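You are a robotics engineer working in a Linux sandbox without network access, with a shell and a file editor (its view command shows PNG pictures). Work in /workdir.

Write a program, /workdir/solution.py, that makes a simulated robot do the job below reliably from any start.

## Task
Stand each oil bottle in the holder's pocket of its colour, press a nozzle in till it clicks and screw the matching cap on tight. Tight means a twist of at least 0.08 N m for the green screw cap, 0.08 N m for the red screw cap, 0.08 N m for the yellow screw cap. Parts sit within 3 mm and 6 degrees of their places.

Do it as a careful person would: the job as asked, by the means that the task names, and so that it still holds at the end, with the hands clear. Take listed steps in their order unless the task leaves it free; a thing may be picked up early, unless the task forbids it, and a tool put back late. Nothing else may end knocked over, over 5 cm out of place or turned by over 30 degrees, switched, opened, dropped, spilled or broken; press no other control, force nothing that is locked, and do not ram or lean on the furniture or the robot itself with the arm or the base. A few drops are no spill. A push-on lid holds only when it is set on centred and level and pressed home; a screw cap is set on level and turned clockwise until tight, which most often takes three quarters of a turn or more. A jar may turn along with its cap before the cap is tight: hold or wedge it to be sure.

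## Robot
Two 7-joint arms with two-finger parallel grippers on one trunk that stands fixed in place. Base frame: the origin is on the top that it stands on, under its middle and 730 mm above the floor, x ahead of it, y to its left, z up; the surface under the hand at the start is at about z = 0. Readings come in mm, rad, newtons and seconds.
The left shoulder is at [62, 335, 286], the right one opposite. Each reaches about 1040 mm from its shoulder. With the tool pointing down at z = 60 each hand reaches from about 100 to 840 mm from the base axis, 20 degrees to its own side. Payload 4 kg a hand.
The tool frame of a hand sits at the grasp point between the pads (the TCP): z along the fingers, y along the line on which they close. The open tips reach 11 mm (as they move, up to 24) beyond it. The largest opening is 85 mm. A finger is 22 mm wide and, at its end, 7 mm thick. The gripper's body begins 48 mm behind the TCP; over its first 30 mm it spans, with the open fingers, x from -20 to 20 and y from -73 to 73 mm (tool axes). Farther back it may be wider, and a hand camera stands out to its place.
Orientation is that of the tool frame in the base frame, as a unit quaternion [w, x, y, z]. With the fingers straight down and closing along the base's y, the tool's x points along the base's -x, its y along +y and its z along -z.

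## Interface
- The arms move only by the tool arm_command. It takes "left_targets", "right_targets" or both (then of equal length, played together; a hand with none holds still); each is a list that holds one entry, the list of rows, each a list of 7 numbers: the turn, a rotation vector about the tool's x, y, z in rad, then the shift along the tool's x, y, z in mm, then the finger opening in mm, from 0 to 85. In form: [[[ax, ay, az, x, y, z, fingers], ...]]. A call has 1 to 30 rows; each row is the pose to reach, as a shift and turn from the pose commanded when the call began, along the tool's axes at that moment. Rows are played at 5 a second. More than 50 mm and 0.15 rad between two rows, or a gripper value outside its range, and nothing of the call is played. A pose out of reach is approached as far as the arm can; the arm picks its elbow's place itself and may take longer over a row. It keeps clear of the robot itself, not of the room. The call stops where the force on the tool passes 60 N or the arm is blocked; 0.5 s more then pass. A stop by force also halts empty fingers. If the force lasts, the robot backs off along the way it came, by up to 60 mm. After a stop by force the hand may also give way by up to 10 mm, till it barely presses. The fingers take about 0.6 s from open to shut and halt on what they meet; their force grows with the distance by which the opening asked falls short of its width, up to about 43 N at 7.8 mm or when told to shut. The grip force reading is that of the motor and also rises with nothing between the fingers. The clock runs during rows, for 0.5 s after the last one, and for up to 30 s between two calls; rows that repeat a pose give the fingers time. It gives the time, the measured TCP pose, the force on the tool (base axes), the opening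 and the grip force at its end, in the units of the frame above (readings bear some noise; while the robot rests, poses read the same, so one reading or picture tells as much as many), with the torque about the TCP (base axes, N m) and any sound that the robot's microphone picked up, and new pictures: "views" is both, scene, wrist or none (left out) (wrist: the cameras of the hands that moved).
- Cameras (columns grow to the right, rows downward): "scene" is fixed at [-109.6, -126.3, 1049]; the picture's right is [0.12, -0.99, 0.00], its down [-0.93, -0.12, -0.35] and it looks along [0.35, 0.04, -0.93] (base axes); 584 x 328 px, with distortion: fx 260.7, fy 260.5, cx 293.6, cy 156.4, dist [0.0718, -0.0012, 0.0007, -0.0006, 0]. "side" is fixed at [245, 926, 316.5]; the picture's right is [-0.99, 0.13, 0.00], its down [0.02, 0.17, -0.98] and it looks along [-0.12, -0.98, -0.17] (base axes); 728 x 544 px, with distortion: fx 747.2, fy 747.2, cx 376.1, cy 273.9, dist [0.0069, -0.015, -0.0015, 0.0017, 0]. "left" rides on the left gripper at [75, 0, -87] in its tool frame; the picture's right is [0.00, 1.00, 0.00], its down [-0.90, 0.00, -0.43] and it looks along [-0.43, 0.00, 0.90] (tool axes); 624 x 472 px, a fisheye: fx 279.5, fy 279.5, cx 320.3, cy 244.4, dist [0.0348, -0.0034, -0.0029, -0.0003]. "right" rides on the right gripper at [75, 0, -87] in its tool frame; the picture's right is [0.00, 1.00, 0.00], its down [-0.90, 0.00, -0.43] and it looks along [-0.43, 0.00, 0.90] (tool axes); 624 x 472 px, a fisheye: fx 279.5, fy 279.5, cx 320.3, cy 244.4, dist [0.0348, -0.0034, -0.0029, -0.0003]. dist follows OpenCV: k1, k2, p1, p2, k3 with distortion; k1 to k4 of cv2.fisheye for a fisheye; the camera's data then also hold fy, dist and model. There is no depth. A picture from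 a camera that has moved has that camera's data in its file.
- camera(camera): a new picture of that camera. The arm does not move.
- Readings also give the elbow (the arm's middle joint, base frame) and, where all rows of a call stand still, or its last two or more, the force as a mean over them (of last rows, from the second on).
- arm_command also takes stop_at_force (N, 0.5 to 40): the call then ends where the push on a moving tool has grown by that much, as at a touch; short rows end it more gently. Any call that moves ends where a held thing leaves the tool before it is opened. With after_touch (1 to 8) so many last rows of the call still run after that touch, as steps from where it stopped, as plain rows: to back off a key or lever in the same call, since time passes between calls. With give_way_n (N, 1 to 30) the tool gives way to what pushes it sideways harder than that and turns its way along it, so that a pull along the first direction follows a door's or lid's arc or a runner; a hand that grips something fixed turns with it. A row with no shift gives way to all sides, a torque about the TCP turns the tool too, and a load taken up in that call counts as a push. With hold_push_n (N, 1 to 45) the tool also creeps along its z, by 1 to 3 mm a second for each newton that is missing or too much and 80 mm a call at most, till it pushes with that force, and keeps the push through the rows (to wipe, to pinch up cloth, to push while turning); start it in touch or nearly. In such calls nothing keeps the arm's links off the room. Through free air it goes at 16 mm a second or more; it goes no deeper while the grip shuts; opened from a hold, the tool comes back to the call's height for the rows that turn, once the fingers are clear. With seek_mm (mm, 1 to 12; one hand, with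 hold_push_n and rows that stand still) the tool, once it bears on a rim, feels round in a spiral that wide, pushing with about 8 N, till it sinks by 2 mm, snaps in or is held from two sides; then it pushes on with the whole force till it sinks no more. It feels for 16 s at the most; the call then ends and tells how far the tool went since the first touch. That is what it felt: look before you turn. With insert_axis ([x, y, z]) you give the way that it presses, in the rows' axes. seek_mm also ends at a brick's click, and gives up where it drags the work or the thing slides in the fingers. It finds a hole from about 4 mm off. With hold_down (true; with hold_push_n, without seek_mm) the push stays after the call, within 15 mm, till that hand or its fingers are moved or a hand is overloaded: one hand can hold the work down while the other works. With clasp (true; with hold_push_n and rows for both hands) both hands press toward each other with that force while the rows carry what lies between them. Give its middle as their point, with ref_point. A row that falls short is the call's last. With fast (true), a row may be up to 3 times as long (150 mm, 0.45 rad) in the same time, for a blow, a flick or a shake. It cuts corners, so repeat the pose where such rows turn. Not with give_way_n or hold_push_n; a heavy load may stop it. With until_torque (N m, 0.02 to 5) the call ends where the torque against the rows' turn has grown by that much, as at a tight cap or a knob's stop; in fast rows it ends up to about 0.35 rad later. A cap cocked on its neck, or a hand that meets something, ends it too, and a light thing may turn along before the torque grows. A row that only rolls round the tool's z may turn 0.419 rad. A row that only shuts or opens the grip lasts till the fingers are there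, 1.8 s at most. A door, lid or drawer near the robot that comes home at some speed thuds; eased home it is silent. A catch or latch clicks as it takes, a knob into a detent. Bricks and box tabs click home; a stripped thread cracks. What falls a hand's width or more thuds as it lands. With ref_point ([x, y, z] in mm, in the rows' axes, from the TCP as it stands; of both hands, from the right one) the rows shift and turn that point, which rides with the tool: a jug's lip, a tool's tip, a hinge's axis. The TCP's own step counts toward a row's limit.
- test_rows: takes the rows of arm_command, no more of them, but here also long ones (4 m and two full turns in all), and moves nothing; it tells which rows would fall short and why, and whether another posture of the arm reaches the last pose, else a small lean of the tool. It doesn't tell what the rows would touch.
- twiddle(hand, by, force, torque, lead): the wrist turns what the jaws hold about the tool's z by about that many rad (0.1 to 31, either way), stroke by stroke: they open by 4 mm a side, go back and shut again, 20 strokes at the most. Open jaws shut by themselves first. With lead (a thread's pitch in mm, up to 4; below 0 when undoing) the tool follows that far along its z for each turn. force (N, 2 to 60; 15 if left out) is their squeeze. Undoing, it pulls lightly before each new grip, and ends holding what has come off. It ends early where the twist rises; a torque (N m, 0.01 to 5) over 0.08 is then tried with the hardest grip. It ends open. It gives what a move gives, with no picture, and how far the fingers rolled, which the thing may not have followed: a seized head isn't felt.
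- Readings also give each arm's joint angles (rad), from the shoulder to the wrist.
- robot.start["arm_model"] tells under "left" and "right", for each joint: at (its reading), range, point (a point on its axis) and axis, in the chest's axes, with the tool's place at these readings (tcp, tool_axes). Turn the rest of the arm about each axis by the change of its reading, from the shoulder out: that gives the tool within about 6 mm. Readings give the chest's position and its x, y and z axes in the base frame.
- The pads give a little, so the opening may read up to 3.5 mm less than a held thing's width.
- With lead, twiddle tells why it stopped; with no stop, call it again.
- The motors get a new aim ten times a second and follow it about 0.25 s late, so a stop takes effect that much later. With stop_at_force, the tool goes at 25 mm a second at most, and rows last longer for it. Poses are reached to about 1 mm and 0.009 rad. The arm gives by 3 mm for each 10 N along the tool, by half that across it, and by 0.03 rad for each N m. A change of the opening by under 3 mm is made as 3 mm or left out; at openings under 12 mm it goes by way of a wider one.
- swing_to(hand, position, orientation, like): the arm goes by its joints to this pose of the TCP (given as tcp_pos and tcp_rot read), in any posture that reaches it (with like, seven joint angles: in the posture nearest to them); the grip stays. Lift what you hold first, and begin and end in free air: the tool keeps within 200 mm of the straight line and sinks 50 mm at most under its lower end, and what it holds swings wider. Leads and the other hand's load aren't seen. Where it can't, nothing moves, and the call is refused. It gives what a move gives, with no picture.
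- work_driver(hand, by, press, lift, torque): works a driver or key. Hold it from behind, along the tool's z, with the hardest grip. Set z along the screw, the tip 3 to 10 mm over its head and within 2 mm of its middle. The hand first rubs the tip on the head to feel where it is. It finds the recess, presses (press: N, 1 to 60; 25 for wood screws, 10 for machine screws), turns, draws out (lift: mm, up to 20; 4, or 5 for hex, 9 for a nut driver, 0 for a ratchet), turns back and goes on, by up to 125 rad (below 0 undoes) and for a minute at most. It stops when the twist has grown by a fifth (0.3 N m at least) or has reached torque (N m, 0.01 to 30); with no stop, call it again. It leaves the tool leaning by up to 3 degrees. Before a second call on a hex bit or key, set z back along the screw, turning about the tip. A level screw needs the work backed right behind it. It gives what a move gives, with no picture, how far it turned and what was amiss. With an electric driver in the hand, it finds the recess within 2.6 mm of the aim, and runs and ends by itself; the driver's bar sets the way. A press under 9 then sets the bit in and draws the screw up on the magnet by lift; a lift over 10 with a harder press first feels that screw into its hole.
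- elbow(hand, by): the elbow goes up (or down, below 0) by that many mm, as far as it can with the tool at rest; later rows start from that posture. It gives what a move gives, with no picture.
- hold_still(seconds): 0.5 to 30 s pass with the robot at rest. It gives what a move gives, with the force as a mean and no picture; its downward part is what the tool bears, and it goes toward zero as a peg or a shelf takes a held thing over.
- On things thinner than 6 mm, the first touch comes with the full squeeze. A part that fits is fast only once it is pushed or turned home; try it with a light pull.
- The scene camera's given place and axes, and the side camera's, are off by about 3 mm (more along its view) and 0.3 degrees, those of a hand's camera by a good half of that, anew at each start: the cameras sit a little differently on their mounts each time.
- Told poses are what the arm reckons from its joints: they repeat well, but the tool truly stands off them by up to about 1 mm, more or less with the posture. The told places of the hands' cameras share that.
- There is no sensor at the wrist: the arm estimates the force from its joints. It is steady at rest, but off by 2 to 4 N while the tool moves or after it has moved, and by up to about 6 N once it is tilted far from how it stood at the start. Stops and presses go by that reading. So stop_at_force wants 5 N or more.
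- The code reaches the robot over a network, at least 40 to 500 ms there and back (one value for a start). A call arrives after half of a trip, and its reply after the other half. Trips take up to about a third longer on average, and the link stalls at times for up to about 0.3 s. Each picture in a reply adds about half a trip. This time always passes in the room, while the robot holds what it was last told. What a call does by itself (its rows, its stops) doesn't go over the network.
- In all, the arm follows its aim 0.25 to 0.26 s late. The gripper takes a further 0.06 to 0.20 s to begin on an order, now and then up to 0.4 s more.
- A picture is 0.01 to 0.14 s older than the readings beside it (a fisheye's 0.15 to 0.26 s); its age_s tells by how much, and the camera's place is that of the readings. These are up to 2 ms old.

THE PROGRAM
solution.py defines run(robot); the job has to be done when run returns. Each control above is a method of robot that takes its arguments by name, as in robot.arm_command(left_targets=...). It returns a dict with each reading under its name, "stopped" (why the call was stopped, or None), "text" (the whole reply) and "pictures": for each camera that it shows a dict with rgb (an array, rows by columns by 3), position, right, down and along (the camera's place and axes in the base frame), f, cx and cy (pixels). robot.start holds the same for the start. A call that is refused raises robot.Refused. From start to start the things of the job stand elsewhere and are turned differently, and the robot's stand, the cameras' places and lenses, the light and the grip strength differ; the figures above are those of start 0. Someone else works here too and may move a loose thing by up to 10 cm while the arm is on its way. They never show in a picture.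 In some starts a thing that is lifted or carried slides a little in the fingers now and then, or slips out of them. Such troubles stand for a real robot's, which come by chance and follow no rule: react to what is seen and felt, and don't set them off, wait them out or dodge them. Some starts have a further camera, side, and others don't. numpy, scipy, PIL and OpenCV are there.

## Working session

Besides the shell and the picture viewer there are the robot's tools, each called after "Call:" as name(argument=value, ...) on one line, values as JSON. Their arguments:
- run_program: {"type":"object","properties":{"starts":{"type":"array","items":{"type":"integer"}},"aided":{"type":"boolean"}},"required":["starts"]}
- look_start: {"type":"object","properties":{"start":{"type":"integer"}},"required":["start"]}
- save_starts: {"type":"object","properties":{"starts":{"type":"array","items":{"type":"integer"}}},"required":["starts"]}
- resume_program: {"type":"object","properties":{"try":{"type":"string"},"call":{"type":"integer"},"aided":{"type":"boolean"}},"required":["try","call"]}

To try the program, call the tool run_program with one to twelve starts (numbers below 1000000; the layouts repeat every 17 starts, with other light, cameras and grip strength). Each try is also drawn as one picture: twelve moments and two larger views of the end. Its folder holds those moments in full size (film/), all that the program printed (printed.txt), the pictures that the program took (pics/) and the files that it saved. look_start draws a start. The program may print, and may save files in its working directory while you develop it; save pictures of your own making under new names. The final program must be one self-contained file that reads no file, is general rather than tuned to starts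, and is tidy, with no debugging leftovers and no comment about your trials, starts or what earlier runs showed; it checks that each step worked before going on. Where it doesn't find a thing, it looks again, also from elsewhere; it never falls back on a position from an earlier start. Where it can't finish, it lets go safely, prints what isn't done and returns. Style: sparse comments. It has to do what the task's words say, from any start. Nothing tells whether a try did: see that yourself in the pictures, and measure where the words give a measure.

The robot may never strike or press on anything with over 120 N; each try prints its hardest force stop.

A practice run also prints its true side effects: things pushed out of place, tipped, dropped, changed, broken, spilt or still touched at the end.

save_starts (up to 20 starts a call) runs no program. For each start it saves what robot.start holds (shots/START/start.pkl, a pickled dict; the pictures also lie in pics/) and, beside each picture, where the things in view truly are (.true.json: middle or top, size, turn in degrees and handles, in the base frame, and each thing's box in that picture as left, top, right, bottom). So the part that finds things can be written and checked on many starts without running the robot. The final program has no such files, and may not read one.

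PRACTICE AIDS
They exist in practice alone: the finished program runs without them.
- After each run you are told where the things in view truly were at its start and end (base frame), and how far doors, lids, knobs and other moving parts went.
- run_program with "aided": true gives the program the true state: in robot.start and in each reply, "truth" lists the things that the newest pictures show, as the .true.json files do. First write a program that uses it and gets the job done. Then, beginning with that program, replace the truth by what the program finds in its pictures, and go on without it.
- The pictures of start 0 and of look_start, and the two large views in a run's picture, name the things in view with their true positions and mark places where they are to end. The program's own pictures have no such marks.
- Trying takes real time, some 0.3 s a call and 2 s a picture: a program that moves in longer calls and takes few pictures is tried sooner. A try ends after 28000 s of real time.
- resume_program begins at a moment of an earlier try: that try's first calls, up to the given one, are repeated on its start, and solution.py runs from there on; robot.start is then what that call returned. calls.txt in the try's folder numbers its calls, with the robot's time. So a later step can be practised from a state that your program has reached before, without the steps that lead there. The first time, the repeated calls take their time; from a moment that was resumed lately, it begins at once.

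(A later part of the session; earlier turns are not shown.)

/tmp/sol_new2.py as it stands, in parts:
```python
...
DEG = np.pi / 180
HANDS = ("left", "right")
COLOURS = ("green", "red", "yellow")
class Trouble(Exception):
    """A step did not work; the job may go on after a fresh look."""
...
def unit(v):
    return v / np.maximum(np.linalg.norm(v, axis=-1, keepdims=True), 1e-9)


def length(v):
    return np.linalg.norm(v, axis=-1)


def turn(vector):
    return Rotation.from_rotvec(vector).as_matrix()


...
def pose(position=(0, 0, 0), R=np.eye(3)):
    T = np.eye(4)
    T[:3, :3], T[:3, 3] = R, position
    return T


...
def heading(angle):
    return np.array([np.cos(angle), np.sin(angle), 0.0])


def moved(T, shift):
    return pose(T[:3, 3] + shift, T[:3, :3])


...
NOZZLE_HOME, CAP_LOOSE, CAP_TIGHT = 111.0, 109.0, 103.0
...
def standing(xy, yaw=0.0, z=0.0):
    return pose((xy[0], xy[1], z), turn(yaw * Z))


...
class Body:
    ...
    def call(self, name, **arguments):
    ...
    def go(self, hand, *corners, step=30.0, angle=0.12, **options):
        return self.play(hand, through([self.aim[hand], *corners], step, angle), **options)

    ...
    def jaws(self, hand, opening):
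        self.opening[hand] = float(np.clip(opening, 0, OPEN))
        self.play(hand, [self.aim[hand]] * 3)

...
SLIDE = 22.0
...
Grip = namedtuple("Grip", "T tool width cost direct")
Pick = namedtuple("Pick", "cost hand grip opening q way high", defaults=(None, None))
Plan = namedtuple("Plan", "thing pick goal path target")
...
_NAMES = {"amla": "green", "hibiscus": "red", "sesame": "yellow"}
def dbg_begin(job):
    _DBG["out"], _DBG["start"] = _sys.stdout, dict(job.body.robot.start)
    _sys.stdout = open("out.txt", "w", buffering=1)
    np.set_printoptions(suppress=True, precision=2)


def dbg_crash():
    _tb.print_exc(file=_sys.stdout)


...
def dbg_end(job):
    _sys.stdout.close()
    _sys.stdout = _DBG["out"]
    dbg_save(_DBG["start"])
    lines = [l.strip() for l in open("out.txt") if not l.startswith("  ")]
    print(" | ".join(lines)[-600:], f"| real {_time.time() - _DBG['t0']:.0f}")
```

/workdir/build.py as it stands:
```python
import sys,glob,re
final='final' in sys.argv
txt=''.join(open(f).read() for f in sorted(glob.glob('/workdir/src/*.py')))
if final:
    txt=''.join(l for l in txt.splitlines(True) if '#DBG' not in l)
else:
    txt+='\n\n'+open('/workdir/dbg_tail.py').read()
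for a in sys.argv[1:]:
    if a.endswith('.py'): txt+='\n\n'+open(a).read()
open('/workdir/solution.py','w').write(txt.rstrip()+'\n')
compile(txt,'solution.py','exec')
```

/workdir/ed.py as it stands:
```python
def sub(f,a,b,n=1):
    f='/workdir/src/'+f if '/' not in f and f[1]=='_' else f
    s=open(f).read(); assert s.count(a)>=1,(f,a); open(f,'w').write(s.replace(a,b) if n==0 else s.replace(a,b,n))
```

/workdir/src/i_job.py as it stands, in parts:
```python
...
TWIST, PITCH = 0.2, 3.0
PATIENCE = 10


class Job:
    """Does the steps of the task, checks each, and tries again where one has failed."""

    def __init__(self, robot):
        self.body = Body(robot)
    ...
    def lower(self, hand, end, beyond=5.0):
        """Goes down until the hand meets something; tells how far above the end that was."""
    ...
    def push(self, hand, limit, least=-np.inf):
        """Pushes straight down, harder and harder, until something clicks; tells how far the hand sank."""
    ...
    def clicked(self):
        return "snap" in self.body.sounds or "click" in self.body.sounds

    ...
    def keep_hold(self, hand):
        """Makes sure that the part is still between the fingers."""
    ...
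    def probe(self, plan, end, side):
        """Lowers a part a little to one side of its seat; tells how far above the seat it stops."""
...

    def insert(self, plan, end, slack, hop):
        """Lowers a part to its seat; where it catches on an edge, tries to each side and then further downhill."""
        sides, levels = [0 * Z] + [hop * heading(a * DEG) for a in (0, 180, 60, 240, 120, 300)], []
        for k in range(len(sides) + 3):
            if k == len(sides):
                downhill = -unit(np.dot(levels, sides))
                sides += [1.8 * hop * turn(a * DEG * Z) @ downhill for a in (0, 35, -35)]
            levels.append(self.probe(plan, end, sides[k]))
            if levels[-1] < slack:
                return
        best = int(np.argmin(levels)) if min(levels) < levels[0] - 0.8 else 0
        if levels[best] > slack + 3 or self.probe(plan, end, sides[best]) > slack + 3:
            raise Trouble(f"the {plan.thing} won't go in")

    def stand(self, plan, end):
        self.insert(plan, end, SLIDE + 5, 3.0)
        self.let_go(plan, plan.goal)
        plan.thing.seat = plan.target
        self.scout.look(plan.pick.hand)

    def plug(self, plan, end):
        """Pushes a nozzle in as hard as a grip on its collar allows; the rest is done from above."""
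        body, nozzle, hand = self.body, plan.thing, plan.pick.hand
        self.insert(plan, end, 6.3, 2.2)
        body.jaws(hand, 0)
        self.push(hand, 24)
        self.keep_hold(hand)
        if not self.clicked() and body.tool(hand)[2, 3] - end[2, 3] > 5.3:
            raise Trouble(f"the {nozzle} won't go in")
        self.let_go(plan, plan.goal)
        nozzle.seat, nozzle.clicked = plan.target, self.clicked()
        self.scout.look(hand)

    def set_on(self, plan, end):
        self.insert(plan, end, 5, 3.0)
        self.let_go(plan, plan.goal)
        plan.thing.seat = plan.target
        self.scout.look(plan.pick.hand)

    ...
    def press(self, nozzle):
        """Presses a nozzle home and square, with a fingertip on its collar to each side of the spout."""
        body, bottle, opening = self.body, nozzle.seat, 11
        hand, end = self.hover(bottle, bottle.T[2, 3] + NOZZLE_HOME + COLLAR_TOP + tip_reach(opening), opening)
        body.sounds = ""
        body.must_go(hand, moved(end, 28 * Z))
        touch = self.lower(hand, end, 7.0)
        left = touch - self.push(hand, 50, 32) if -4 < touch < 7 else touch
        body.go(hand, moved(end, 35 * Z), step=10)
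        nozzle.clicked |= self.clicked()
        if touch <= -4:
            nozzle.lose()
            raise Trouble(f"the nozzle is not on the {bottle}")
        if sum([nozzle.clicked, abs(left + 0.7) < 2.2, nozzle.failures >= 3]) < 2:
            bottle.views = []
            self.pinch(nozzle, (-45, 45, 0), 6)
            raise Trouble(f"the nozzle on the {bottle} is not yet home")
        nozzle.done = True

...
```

```bash
cd /workdir && python3 - <<'E'
from ed import sub
sub('i_job.py','''        self.insert(plan, end, 6.3, 2.2)
        body.jaws(hand, 0)
        self.push(hand, 24)
        self.keep_hold(hand)
        if not self.clicked() and body.tool(hand)[2, 3] - end[2, 3] > 5.3:
            raise Trouble(f"the {nozzle} won't go in")
''','''        body.jaws(hand, 0)
        for side in hops(2.2):
            level = self.probe(plan, end, side)
            sunk = self.push(hand, 22) if level < 13 else 0.0
            self.keep_hold(hand)
            if self.clicked() or sunk > 1.4 or level - sunk < 4.5:
                break
        else:
            raise Trouble(f"the {nozzle} won't go in")
''')
sub('i_job.py','''PATIENCE = 10

''','''PATIENCE = 10


def hops(distance):
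    return [0 * Z] + [distance * heading(a * DEG) for a in (0, 180, 60, 240, 120, 300)]

''')
sub('i_job.py','''    def insert(self, plan, end, slack, hop):
        """Lowers a part to its seat; where it catches on an edge, tries to each side and then further downhill."""
        sides, levels = [0 * Z] + [hop * heading(a * DEG) for a in (0, 180, 60, 240, 120, 300)], []
        for k in range(len(sides) + 3):
            if k == len(sides):
                downhill = -unit(np.dot(levels, sides))
                sides += [1.8 * hop * turn(a * DEG * Z) @ downhill for a in (0, 35, -35)]
''','''    def insert(self, plan, end, slack):
        """Lowers a part to its seat; where it catches on an edge, tries to each side and then further downhill."""
        sides, levels = hops(3.0), []
        for k in range(len(sides) + 3):
            if k == len(sides):
                downhill = -unit(np.dot(levels, sides))
                sides += [5.4 * turn(a * DEG * Z) @ downhill for a in (0, 35, -35)]
''')
sub('i_job.py','self.insert(plan, end, SLIDE + 5, 3.0)','self.insert(plan, end, SLIDE + 5)')
sub('i_job.py','self.insert(plan, end, 5, 3.0)','self.insert(plan, end, 5)')
sub('i_job.py','''        left = touch - self.push(hand, 50, 32) if -4 < touch < 7 else touch
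''','''        if touch > 7:
            # A fingertip has landed on the spout: open, go down beside it and close round it.
            body.go(hand, moved(end, (touch + 3) * Z))
            body.jaws(hand, 28)
            self.lower(hand, moved(end, (touch - 4.5) * Z), 0.0)
            body.jaws(hand, opening)
            touch = self.lower(hand, end, 7.0)
        left = touch - self.push(hand, 50, 32) if -4 < touch < 9 else touch
''')
E
cat > exp_seat.py <<'E'
def run(robot):
    job = Job(robot); body, scene = job.body, job.scene
    dbg_begin(job)
    hand = min(HANDS, key=lambda h: body.tool(h)[2, 3])
    job.planner.last_hand = hand
    for h in HANDS:
        job.scout.first_views[h] = []
    truth = body.call('camera', camera='scene')['truth'] + body.reading['truth']
    truth = body.call('camera', camera=hand)['truth']
    tool = body.tool(hand)
    tb = min((t for t in truth if t['name'].endswith('bottle')), key=lambda t: length((t['centre'] - tool[:3, 3])[:2]))
    tn = min((t for t in truth if t['name'].endswith('nozzle')), key=lambda t: length(t['centre'] - tool[:3, 3]))
    colour = _NAMES[tb['name'].split()[0]]
    bottle, nozzle = scene.bottles[COLOURS.index(colour)], scene.nozzles[0]
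    for thing in scene.things:
        thing.absent = True
    bottle.T, bottle.seat, bottle.done = standing(np.add(tb['centre'][:2], EXP_OFF), tb['yaw'] * DEG, 8), scene.holder, True
    scene.fixtures[0].T = standing((bottle.T[0, 3] + 270, bottle.T[1, 3]), -90 * DEG)
    scene.follow = lambda view: None
    nozzle.T = bottle.T @ pose(NOZZLE_HOME * Z)
    try:
        if tool[2, 2] > -0.9:
            scene.held = nozzle; body.opening[hand] = 15
            plan = Plan(nozzle, Pick(0, hand, Grip(None, None, 18.0, 0, True), 30, None), nozzle.T, None, bottle)
            job.plug(plan, moved(tool, -22 * Z + np.append(EXP_SIDE, 0)))
        nozzle.seat = bottle
        for _ in range(3):
            try:
                job.press(nozzle); break
            except Trouble as t:
                print(t); nozzle.failures += 1
    except Exception:
        dbg_crash()
    print('done', nozzle.done, nozzle.clicked)
    dbg_end(job)
EXP_OFF, EXP_SIDE = (0, 0), (0, 0)
E
python3 build.py exp_seat.py; cat > k2c.py <<'E'
import sys,glob,re
d=glob.glob(f'/workdir/runs/{sys.argv[1]}*')[0]
c=[l.split() for l in open(d+'/calls.txt') if 'test_rows' not in l]
for k in sys.argv[2:]: print(k,'->',' '.join(c[int(k)-1]))
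E
python3 k2c.py 026_start118 196 247; python3 k2c.py 026_start102 96 148; grep "\.\[196\]\|\.\[247\]" runs/026_start118/out.txt | cut -c1-40; grep "\.\[96\]" runs/026_start102/out.txt | cut -c1-40
```

```text
196 -> 211 436.4 s arm_command
247 -> 263 512.1 s arm_command
96 -> 103 225.0 s arm_command
148 -> 156 300.5 s arm_command
  .[196] t436.4 arm_command right  p[239
  .[247] t512.1 arm_command right  p[259
  .[96] t225.0 arm_command left  p[221.9
```

```bash
cd /workdir && ls && cat exp_seat.py && wc -l src/*.py
```

```text
build.py
dbg_tail.py
dv.py
e1.py
ed.py
endcheck.py
exp1.py
exp2.py
exp3.py
exp_drop.py
exp_press.py
exp_seat.py
exp_survey.py
explib.py
final_v1.py
h1.py
h2.py
h3.py
jumps.py
k2c.py
lg.py
mont.py
o1.txt
o2.txt
pics
pv.py
replay.py
rg.py
runs
shots
slides.py
solution.py
src
start0
t_any.py
t_b.py
t_cal.py
t_cal2.py
t_cal3.py
t_click.py
t_corner.py
t_dim.py
t_end.py
t_end2.py
t_end3.py
t_end4.py
t_fall.py
t_find.py
t_fix.py
t_hop.py
t_low.py
t_noz.py
t_plan.py
t_plug.py
t_q.py
t_seat.py
t_seq.py
t_square.py
t_stage.py
t_tilt.py
tr.py
v
vv.py
def run(robot):
    job = Job(robot); body, scene = job.body, job.scene
    dbg_begin(job)
    hand = min(HANDS, key=lambda h: body.tool(h)[2, 3])
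    job.planner.last_hand = hand
    for h in HANDS:
        job.scout.first_views[h] = []
    truth = body.call('camera', camera='scene')['truth'] + body.reading['truth']
    truth = body.call('camera', camera=hand)['truth']
    tool = body.tool(hand)
    tb = min((t for t in truth if t['name'].endswith('bottle')), key=lambda t: length((t['centre'] - tool[:3, 3])[:2]))
    tn = min((t for t in truth if t['name'].endswith('nozzle')), key=lambda t: length(t['centre'] - tool[:3, 3]))
    colour = _NAMES[tb['name'].split()[0]]
    bottle, nozzle = scene.bottles[COLOURS.index(colour)], scene.nozzles[0]
    for thing in scene.things:
        thing.absent = True
    bottle.T, bottle.seat, bottle.done = standing(np.add(tb['centre'][:2], EXP_OFF), tb['yaw'] * DEG, 8), scene.holder, True
    scene.fixtures[0].T = standing((bottle.T[0, 3] + 270, bottle.T[1, 3]), -90 * DEG)
    scene.follow = lambda view: None
    nozzle.T = bottle.T @ pose(NOZZLE_HOME * Z)
    try:
        if tool[2, 2] > -0.9:
            scene.held = nozzle; body.opening[hand] = 15
            plan = Plan(nozzle, Pick(0, hand, Grip(None, None, 18.0, 0, True), 30, None), nozzle.T, None, bottle)
            job.plug(plan, moved(tool, -22 * Z + np.append(EXP_SIDE, 0)))
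        nozzle.seat = bottle
        for _ in range(3):
            try:
                job.press(nozzle); break
            except Trouble as t:
                print(t); nozzle.failures += 1
    except Exception:
        dbg_crash()
    print('done', nozzle.done, nozzle.clicked)
    dbg_end(job)
EXP_OFF, EXP_SIDE = (0, 0), (0, 0)
   230 src/a_geometry.py
   175 src/c_arm.py
   165 src/d_body.py
   317 src/e_vision.py
   214 src/f_scene.py
   322 src/g_plan.py
   170 src/h_eyes.py
   480 src/i_job.py
  2073 total
```

```bash
cd /workdir && cat src/i_job.py
```

```text
# ---------------------------------------------------------------- the job

TWIST, PITCH = 0.2, 3.0
PATIENCE = 10


def hops(distance):
    return [0 * Z] + [distance * heading(a * DEG) for a in (0, 180, 60, 240, 120, 300)]


class Job:
    """Does the steps of the task, checks each, and tries again where one has failed."""

    def __init__(self, robot):
        self.body = Body(robot)
        self.scene = Scene(MAST[:1] + [solid for arm in self.body.arms.values() for solid in arm.column])
        self.planner = Planner(self.body, self.scene)
        self.scout = Scout(self.body, self.scene, self.planner)
        self.part = None

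    def lower(self, hand, end, beyond=5.0):
        """Goes down until the hand meets something; tells how far above the end that was."""
        body = self.body
        for _ in range(4):
            before = body.tool(hand)[2, 3]
            arrived = body.go(hand, moved(end, -beyond * Z), step=4, stop_at_force=6)
            left = body.tool(hand)[2, 3] - end[2, 3]
            if arrived or left < 7 or before - body.tool(hand)[2, 3] < 2.5:
                break
        dbg("lower", round(left, 1))  #DBG
        return left

    def push(self, hand, limit, least=-np.inf):
        """Pushes straight down, harder and harder, until something clicks; tells how far the hand sank."""
        body = self.body
        start, rest = body.tool(hand), body.force(hand)[2]
        for _ in range(22):
            if body.force(hand)[2] - rest > (least if self.clicked() else limit):
                break
            drift = (body.tool(hand) - start)[:3, 3] * (1, 1, 0)
            if not body.play(hand, [moved(body.aim[hand], -2.2 * Z - 0.7 * drift)] * 3):
                break
        sunk = start[2, 3] - body.tool(hand)[2, 3]
        body.go(hand, pose(body.tool(hand)[:3, 3], start[:3, :3]))
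        dbg("push", round(sunk, 1), self.clicked())  #DBG
        return sunk

    def clicked(self):
        return "snap" in self.body.sounds or "click" in self.body.sounds

    def holds(self, hand):
        return self.body.width(hand) > max(self.body.opening[hand] + 0.7, 5)

    def keep_hold(self, hand):
        """Makes sure that the part is still between the fingers."""
        thing = self.scene.held
        if not self.holds(hand):
            thing.T, self.scene.held = self.body.tool(hand), None
            thing.lose()
            self.body.call("hold_still", seconds=3.0)
            raise Setback(f"the {thing} slipped out of the {hand} hand")

    def let_go(self, plan, T):
        body, hand = self.body, plan.pick.hand
        body.jaws(hand, plan.pick.grip.width + 12)
        plan.thing.T, plan.thing.views, plan.thing.looks, self.scene.held = T, [], 0, None
        body.go(hand, back(body.aim[hand], STANDOFF[plan.thing.kind]), step=15)

    def reach(self, plan):
        """Brings the open fingers round a part, looking twice on the way; gives the hand's pose there."""
        body, scene, scout = self.body, self.scene, self.scout
        thing, pick = plan.thing, plan.pick
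        hand, standoff, planned = pick.hand, STANDOFF[thing.kind], thing.T
        places = {part: part.centre for part in scene.parts if part.T is not None}

        def corrected():
            for part, place in places.items():
                if part.T is None or length(part.centre - place) > 8:
                    raise Setback(f"the {part} is not where it was")
            if apart(thing.T, planned)[1] > 0.3:
                raise Setback(f"the {thing} lies differently than thought")
            return thing.T @ inverse(planned) @ pick.grip.tool

        scout.travel(hand, pick.q)
        scout.look(hand)
        tool = corrected()
        body.opening[hand] = pick.opening
        path = through([body.aim[hand], pick.high, back(tool, standoff)], 30)
        if not body.can_follow(hand, np.concatenate([path, through([path[-1], tool, path[-1]]), plan.path])):
            self.planner.failed.append(pick)
            raise Setback(f"the {hand} arm can't make that move")
        if not body.play(hand, path):
            raise Trouble(f"the {hand} hand was stopped on its way")
        view = scout.look(hand)
        corrected()
        close = scene.fit([view], thing, thing.T, 3, True)
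        dbg("close", thing, round(close.score, 2), round(close.seen, 2), (close.T - thing.T)[:3, 3].round(1), (close.T - planned)[:3, 3].round(1))  #DBG
        if close.score > SURE and close.seen > 0.4:
            ray = unit(thing.centre - view.eye)
            unsure = (apply(close.T, Z * height(thing.kind) / 2) - thing.centre) @ ray
            thing.T = moved(close.T, -unsure * ray * (1, 1, 0))
        tool = corrected()
        body.must_go(hand, back(tool, standoff))
        for _ in range(2):
            if body.go(hand, tool, step=5, stop_at_force=8) or apart(body.tool(hand), tool)[0] < 2.5:
                return tool
        body.go(hand, back(tool, standoff), step=15)
        thing.lose()
        raise Trouble(f"the {hand} hand did not get to the {thing}")

    def take(self, plan):
        """Grips a part, no harder than it takes to carry it; gives the hand's pose."""
        body, thing, pick = self.body, plan.thing, plan.pick
        hand, width = pick.hand, pick.grip.width
        try:
            tool = self.reach(plan)
            least = width - 3 if plan.target else min(0.6 * width, 16)
            for opening in np.arange(width - 3, least - 3.6, -3.5):
                body.jaws(hand, opening)
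                if body.width(hand) > opening + 1.8:
                    break
            dbg("width", body.width(hand), width)  #DBG
            if not self.holds(hand) or plan.target and abs(body.width(hand) - width) > 3.5:
                body.jaws(hand, pick.opening)
                body.go(hand, back(tool, STANDOFF[thing.kind]), step=15)
                thing.lose()
                raise Trouble(f"the {hand} hand missed the {thing}")
        except Trouble as trouble:
            if not isinstance(trouble, Setback):
                self.planner.failed.append(pick)
            raise
        self.scene.held = thing
        return tool

    def put_back(self, plan, tool):
        """Takes a part back the way it came and leaves it where it lay."""
        body, hand = self.body, plan.pick.hand
        self.keep_hold(hand)
        to_hover = (plan.path[-1] - body.aim[hand])[:3, 3]
        if length(to_hover[:2]) < 12 and to_hover[2] > 1:
            body.go(hand, moved(body.aim[hand], to_hover * Z), step=10)
        trail = [back(tool, STANDOFF[plan.thing.kind]), *plan.path]
        nearest = min(range(len(trail)), key=lambda k: np.dot(apart(trail[k], body.aim[hand]), (1, 200)))
        body.go(hand, *trail[nearest::-1], step=20)
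        self.keep_hold(hand)
        self.lower(hand, moved(tool, 10 * Z), 0.0)
        self.lower(hand, pose(np.append(body.aim[hand][:2, 3], tool[2, 3]), tool[:3, :3]), 1.0)
        self.let_go(plan, plan.thing.T)
        self.scout.look(hand)

    def move(self, plan):
        """Carries out a plan; a part that doesn't go in is put back."""
        body, thing, hand = self.body, plan.thing, plan.pick.hand
        dbg("=====", thing, hand, "to", plan.target, "tilts", *(round(np.arccos(-T[2, 2].clip(-1, 1)) / DEG) for T in (plan.pick.grip.tool, plan.path[-1])))  #DBG
        tool = self.take(plan)
        held = inverse(plan.pick.grip.tool) @ plan.pick.grip.T
        try:
            body.go(hand, moved(tool, 15 * Z), step=15)
            self.keep_hold(hand)
            start = back(plan.pick.grip.tool, STANDOFF[thing.kind])
            arrived = body.play(hand, np.concatenate([between(body.aim[hand], start, 15), plan.path]))
            self.keep_hold(hand)
            if not arrived:
                self.planner.failed.append(plan.pick)
                raise Trouble(f"the {hand} hand was stopped with the {thing}")
            dbg_slide(self, hand, thing, held)  #DBG
            end = plan.goal @ inverse(held)
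            body.sounds = ""
            place = {"bottle": self.stand, "nozzle": self.plug, "cap": self.set_on}[thing.kind]
            (place if plan.target else self.set_down)(plan, end)
        except Setback:
            gap = (body.tool(hand) @ held - plan.goal)[:3, 3]
            if plan.target in self.scene.bottles and length(gap[:2]) < 10 and gap[2] < 55:
                thing.T, thing.seat = plan.goal, plan.target
            raise
        except Trouble:
            if plan.target in self.scene.bottles:
                plan.target.views, plan.target.done = [], False
            raise
        finally:
            if self.scene.held:
                self.put_back(plan, tool)

    def set_down(self, plan, end):
        left = self.lower(plan.pick.hand, end, 2.0)
        self.keep_hold(plan.pick.hand)
        if left > (SLIDE + 5 if plan.thing.kind == "bottle" else 8):
            self.planner.taken.append(plan.goal[:3, 3])
            raise Trouble(f"something is in the way of the {plan.thing}")
        self.let_go(plan, plan.goal)
        self.scout.look(plan.pick.hand)

    def probe(self, plan, end, side):
        """Lowers a part a little to one side of its seat; tells how far above the seat it stops."""
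        body, thing, hand = self.body, plan.thing, plan.pick.hand
        goal = moved(end, side)
        if length((goal - body.aim[hand])[:2, 3]) > 1:
            clear = moved(body.aim[hand], 4 * Z)
            body.must_go(hand, clear, moved(goal, Z * (clear - goal)[2, 3]))
        left = self.lower(hand, goal)
        self.keep_hold(hand)
        if left < -4:
            raise Trouble(f"the {thing} missed the {plan.target}")
        if thing.kind == "cap" and left > 25:
            thing.T, thing.evidence = thing.T @ pose(Z * CAP_HEIGHT, turn(np.pi * Y)), 2.0
            raise Trouble(f"the {thing} is upside down")
        return left

    def insert(self, plan, end, slack):
        """Lowers a part to its seat; where it catches on an edge, tries to each side and then further downhill."""
        sides, levels = hops(3.0), []
        for k in range(len(sides) + 3):
            if k == len(sides):
                downhill = -unit(np.dot(levels, sides))
                sides += [5.4 * turn(a * DEG * Z) @ downhill for a in (0, 35, -35)]
            levels.append(self.probe(plan, end, sides[k]))
            if levels[-1] < slack:
                return
        best = int(np.argmin(levels)) if min(levels) < levels[0] - 0.8 else 0
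        if levels[best] > slack + 3 or self.probe(plan, end, sides[best]) > slack + 3:
            raise Trouble(f"the {plan.thing} won't go in")

    def stand(self, plan, end):
        self.insert(plan, end, SLIDE + 5)
        self.let_go(plan, plan.goal)
        plan.thing.seat = plan.target
        self.scout.look(plan.pick.hand)

    def plug(self, plan, end):
        """Pushes a nozzle in as hard as a grip on its collar allows; the rest is done from above."""
        body, nozzle, hand = self.body, plan.thing, plan.pick.hand
        body.jaws(hand, 0)
        for side in hops(2.2):
            level = self.probe(plan, end, side)
            sunk = self.push(hand, 22) if level < 13 else 0.0
            self.keep_hold(hand)
            if self.clicked() or sunk > 1.4 or level - sunk < 4.5:
                break
        else:
            raise Trouble(f"the {nozzle} won't go in")
        self.let_go(plan, plan.goal)
        nozzle.seat, nozzle.clicked = plan.target, self.clicked()
        self.scout.look(hand)

    def set_on(self, plan, end):
        self.insert(plan, end, 5)
        self.let_go(plan, plan.goal)
        plan.thing.seat = plan.target
        self.scout.look(plan.pick.hand)

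    def hover(self, bottle, level, opening):
        """Brings a hand straight over a bottle; gives the hand and its pose at that level."""
        body = self.body
        hand, q = self.planner.from_above(bottle, level, opening)
        self.scout.travel(hand, q)
        if body.opening[hand] < 40:
            body.jaws(hand, 45)
        self.scout.look(hand)
        body.jaws(hand, opening)
        return hand, pose(np.append(bottle.centre[:2], level), body.aim[hand][:3, :3])

    def confirm(self, bottle):
        """Makes sure from above that a bottle stands upright in its pocket."""
        top = apply(bottle.T, [BOTTLE_HEIGHT * Z])
        for look in range(4):
            if any(unit(view.eye - top[0])[2] > 0.7 and view.scale(top[0]) > 0.8 for view in bottle.views):
                break
            if look < 3:
                self.scout.visit(top, np.ones(1), Z, bottle)
        if not bottle.views or length(bottle.T[:3, 3] - self.scene.pocket(bottle.colour)[:3, 3]) > 7:
            bottle.lose()
            raise Trouble(f"the {bottle} is not in its pocket")
        bottle.done = True

    def pinch(self, part, angles, least):
        """Shuts the fingers on a part that sits on a bottle, which also rights it; gives the hand and its pose."""
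        body, bottle = self.body, part.seat
        hand, grip = self.hover(bottle, bottle.T[2, 3] + CAP_LOOSE + CAP_HEIGHT, 44)
        body.must_go(hand, moved(grip, 32 * Z))
        if self.lower(hand, grip, 0.0) > 4:
            raise Trouble(f"the fingers don't pass the {part}")
        for angle in angles:
            body.go(hand, grip @ pose(R=turn(angle * DEG * Z)))
            body.jaws(hand, 0)
            width = body.width(hand)
            body.jaws(hand, 38)
            dbg("pinch", width)  #DBG
        if width < least:
            part.lose()
            raise Trouble(f"the {part} is not on the {bottle}")
        return hand, grip

    def press(self, nozzle):
        """Presses a nozzle home and square, with a fingertip on its collar to each side of the spout."""
        body, bottle, opening = self.body, nozzle.seat, 11
        hand, end = self.hover(bottle, bottle.T[2, 3] + NOZZLE_HOME + COLLAR_TOP + tip_reach(opening), opening)
        body.sounds = ""
        body.must_go(hand, moved(end, 28 * Z))
        touch = self.lower(hand, end, 7.0)
        if touch > 7:
            # A fingertip has landed on the spout: open, go down beside it and close round it.
            body.go(hand, moved(end, (touch + 3) * Z))
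            body.jaws(hand, 28)
            self.lower(hand, moved(end, (touch - 4.5) * Z), 0.0)
            body.jaws(hand, opening)
            touch = self.lower(hand, end, 7.0)
        left = touch - self.push(hand, 50, 32) if -4 < touch < 9 else touch
        body.go(hand, moved(end, 35 * Z), step=10)
        nozzle.clicked |= self.clicked()
        if touch <= -4:
            nozzle.lose()
            raise Trouble(f"the nozzle is not on the {bottle}")
        if sum([nozzle.clicked, abs(left + 0.7) < 2.2, nozzle.failures >= 3]) < 2:
            bottle.views = []
            self.pinch(nozzle, (-45, 45, 0), 6)
            raise Trouble(f"the nozzle on the {bottle} is not yet home")
        nozzle.done = True

    def twiddle(self, hand, by):
        """Turns the cap under the hand; tells how far, and whether the twist asked for was reached."""
        body = self.body
        reply = body.call("twiddle", hand=hand, by=by, force=20, torque=TWIST, lead=PITCH * np.sign(by))
        body.aim[hand], body.opening[hand] = body.tool(hand), body.width(hand)
        return abs(reply["fingers rolled"]), "torque asked" in (reply["stopped"] or "")

    def screw(self, cap):
        """Turns a cap until it is tight, then feels whether it has gone all the way down."""
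        body, bottle = self.body, cap.seat
        hand, grip = self.pinch(cap, (0,), 23)
        tight = False
        for by in (14, 3, 3, 3):
            rolled, stopped = self.twiddle(hand, by)
            tight = stopped and rolled < 0.8
            if tight:
                break
        level = bottle.T[2, 3] + CAP_TIGHT + CAP_HEIGHT + tip_reach(0)
        touch = pose(np.append(grip[:2, 3], level), body.aim[hand][:3, :3])
        body.must_go(hand, moved(touch, 16 * Z), step=15)
        body.jaws(hand, 0)
        proud = self.lower(hand, touch)
        body.go(hand, moved(touch, 25 * Z), step=10)
        if not tight or abs(proud) > 2.5:
            raise Trouble(f"the {cap} is not yet tight")
        cap.T, cap.done = bottle.T @ pose(CAP_TIGHT * Z), True

    def look_again(self):
        """Finds whatever has gone missing."""
        scene, scout = self.scene, self.scout
        scout.rise(self.planner.last_hand or HANDS[0])
        views = [scout.look(self.planner.last_hand or HANDS[0])]
        scene.find(views)
        if scene.missing():
            scout.park()
            scout.search(views + [scout.picture("scene")])
        for thing in scene.missing():
            thing.absent = True

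    def choose(self, parts):
        """A plan that takes one of the parts home or, failing that, makes this easier."""
        planner, scene = self.planner, self.scene
        for part in parts:
            plan = planner.home(part, planner.target(part))
            if plan:
                return plan
        for part in parts:
            plan = planner.aside(part, lambda thing: planner.home(thing, planner.target(thing)))
            if plan:
                return plan
        for part in parts:
            gaps = {other: length(other.centre - part.centre) for other in scene.parts
                    if other is not part and other.T is not None and not other.seat}
            for other in sorted(gaps, key=gaps.get)[:3]:
                plan = gaps[other] < 130 and planner.aside(other, lambda _: planner.picks(part, False))
                if plan:
                    return plan

    def clear_holder(self):
        """Moves away parts that would be out of reach once the bottles stand in the holder."""
        scene, planner = self.scene, self.planner
        future = [s for bottle in scene.bottles for s in bottle.solids(scene.pocket(bottle.colour))]
        future += [s for cap in scene.caps for s in cap.solids(scene.pocket(cap.colour) @ pose(CAP_TIGHT * Z))]

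        def handy(part):
            scene.expected = future
            try:
                return any(planner.approach(part, pick)[0] for pick in planner.picks(part, False)[:6] if pick.cost < 9)
            finally:
                scene.expected = []

        for part in scene.nozzles + scene.caps:
            if part.T is not None and part.failures < 3 and clearance(part.centre[None, None], 0, future, 150)[0] < 110:
                if not handy(part):
                    plan = planner.aside(part, handy)
                    if plan:
                        self.part = part
                        self.move(plan)
                        return True
        return False

    def advance(self):
        """Does the next thing that needs doing; tells whether there was one."""
        scene, planner = self.scene, self.planner
        if scene.missing():
            self.look_again()
        if not any(bottle.seat for bottle in scene.bottles):
            for part in scene.nozzles + scene.caps:
                self.scout.inspect(part)
            if scene.missing() or self.clear_holder():
                return True
        for group, finish in ((scene.bottles, self.confirm), (scene.nozzles, self.press), (scene.caps, self.screw)):
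            parts = [p for p in group if not p.done and p.T is not None and p.failures < PATIENCE]
            parts = sorted((p for p in parts if p.seat or planner.target(p)), key=lambda p: (not p.seat, p.failures))
            if not parts:
                continue
            self.part = parts[0]
            if parts[0].seat:
                finish(parts[0])
                return True
            for part in parts:
                self.scout.inspect(part)
            if not scene.missing():
                plan = self.choose(parts)
                if plan is None:
                    parts[0].lose()
                    parts[0].failures += 2
                    planner.failed.clear()
                    raise Trouble(f"no way to take the {parts[0]}")
                self.part = plan.thing
                self.move(plan)
            return True
        return False

    def work(self):
        scene = self.scene
        self.scout.survey()
        for thing in scene.missing():
            thing.absent = True
        if scene.pockets is None:
            raise Trouble("the holder and its labels were not found")
        searches = 2
        for _ in range(150):
            self.part = None
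            try:
                if self.advance():
                    continue
                if not searches or not any(part.absent for part in scene.parts):
                    return
                searches -= 1
                for part in scene.parts:
                    part.absent = False
            except Exception as trouble:
                print(f"{trouble}; trying again")
                dbg_crash() if not isinstance(trouble, Trouble) else 0  #DBG
                if self.part:
                    self.part.failures += 0.25 if isinstance(trouble, Setback) else 1

    def unfinished(self):
        scene = self.scene
        for bottle in scene.bottles:
            done = {part.kind for part in scene.riders(bottle) + [bottle] if part.done}
            for kind, step in (("bottle", "is not in its pocket"), ("nozzle", "has no nozzle clicked in"),
                               ("cap", "has no cap screwed tight")):
                if kind not in done:
                    yield f"the {bottle} {step}"


def run(robot):
    job = Job(robot)
    dbg_begin(job)  #DBG
    for step in (job.work, job.scout.park):
        try:
            step()
        except Exception as trouble:
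            print(trouble)
            dbg_crash() if not isinstance(trouble, Trouble) else 0  #DBG
    left = list(job.unfinished())
    print("Not done: " + "; ".join(left) if left else "All three bottles are in place, plugged and capped.")
    dbg_end(job)  #DBG
```

Call:
resume_program(try="026_start118", call=211, aided=true)

```text
start 118: the program ran to its end; ended at 489 s after 36 calls; force stops 0; side effects: none; picture: runs/027_start118/film.png
truly, at the start (base frame, mm): amla oil bottle middle [241.0, 328.0, 59.0], turned 47.0 degrees; hibiscus oil bottle middle [357.0, 221.0, 59.0], turned -63.0 degrees; sesame oil bottle middle [90.0, 187.0, 59.0], turned -118.0 degrees; white nozzle middle [177.0, -86.0, 9.0], turned -2.0 degrees; green screw cap middle [192.0, -32.0, 14.0], turned -93.0 degrees; white nozzle middle [372.0, -119.0, 9.0], turned 8.0 degrees; red screw cap middle [138.0, -180.0, 14.0], turned 106.0 degrees; white nozzle middle [178.0, 101.0, 9.0], turned -100.0 degrees; yellow screw cap middle [116.0, 98.0, 14.0], turned -100.0 degrees; leaflet middle [542.0, 27.0, 133.0], turned -82.0 degrees; nozzle stand middle [305.0, -185.0, 7.0], turned -90.0 degrees
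truly, at the end (base frame, mm): amla oil bottle middle [261.0, 165.0, 67.0], turned 90.0 degrees; hibiscus oil bottle middle [260.0, 79.0, 67.0], turned -90.0 degrees; sesame oil bottle middle [260.0, -4.0, 67.0], turned -90.0 degrees; white nozzle middle [261.0, 165.0, 132.0], turned 34.0 degrees; green screw cap middle [179.0, 34.0, 14.0], turned 19.0 degrees; white nozzle middle [260.0, 79.0, 132.0], turned -155.0 degrees; red screw cap middle [138.0, -180.0, 14.0], turned 106.0 degrees; white nozzle middle [260.0, -4.0, 132.0], turned 162.0 degrees; yellow screw cap middle [116.0, 98.0, 14.0], turned -100.0 degrees; nozzle stand middle [305.0, -185.0, 7.0], turned -90.0 degrees; leaflet middle [542.0, 27.0, 133.0], turned -82.0 degrees
done True True | real 367
```

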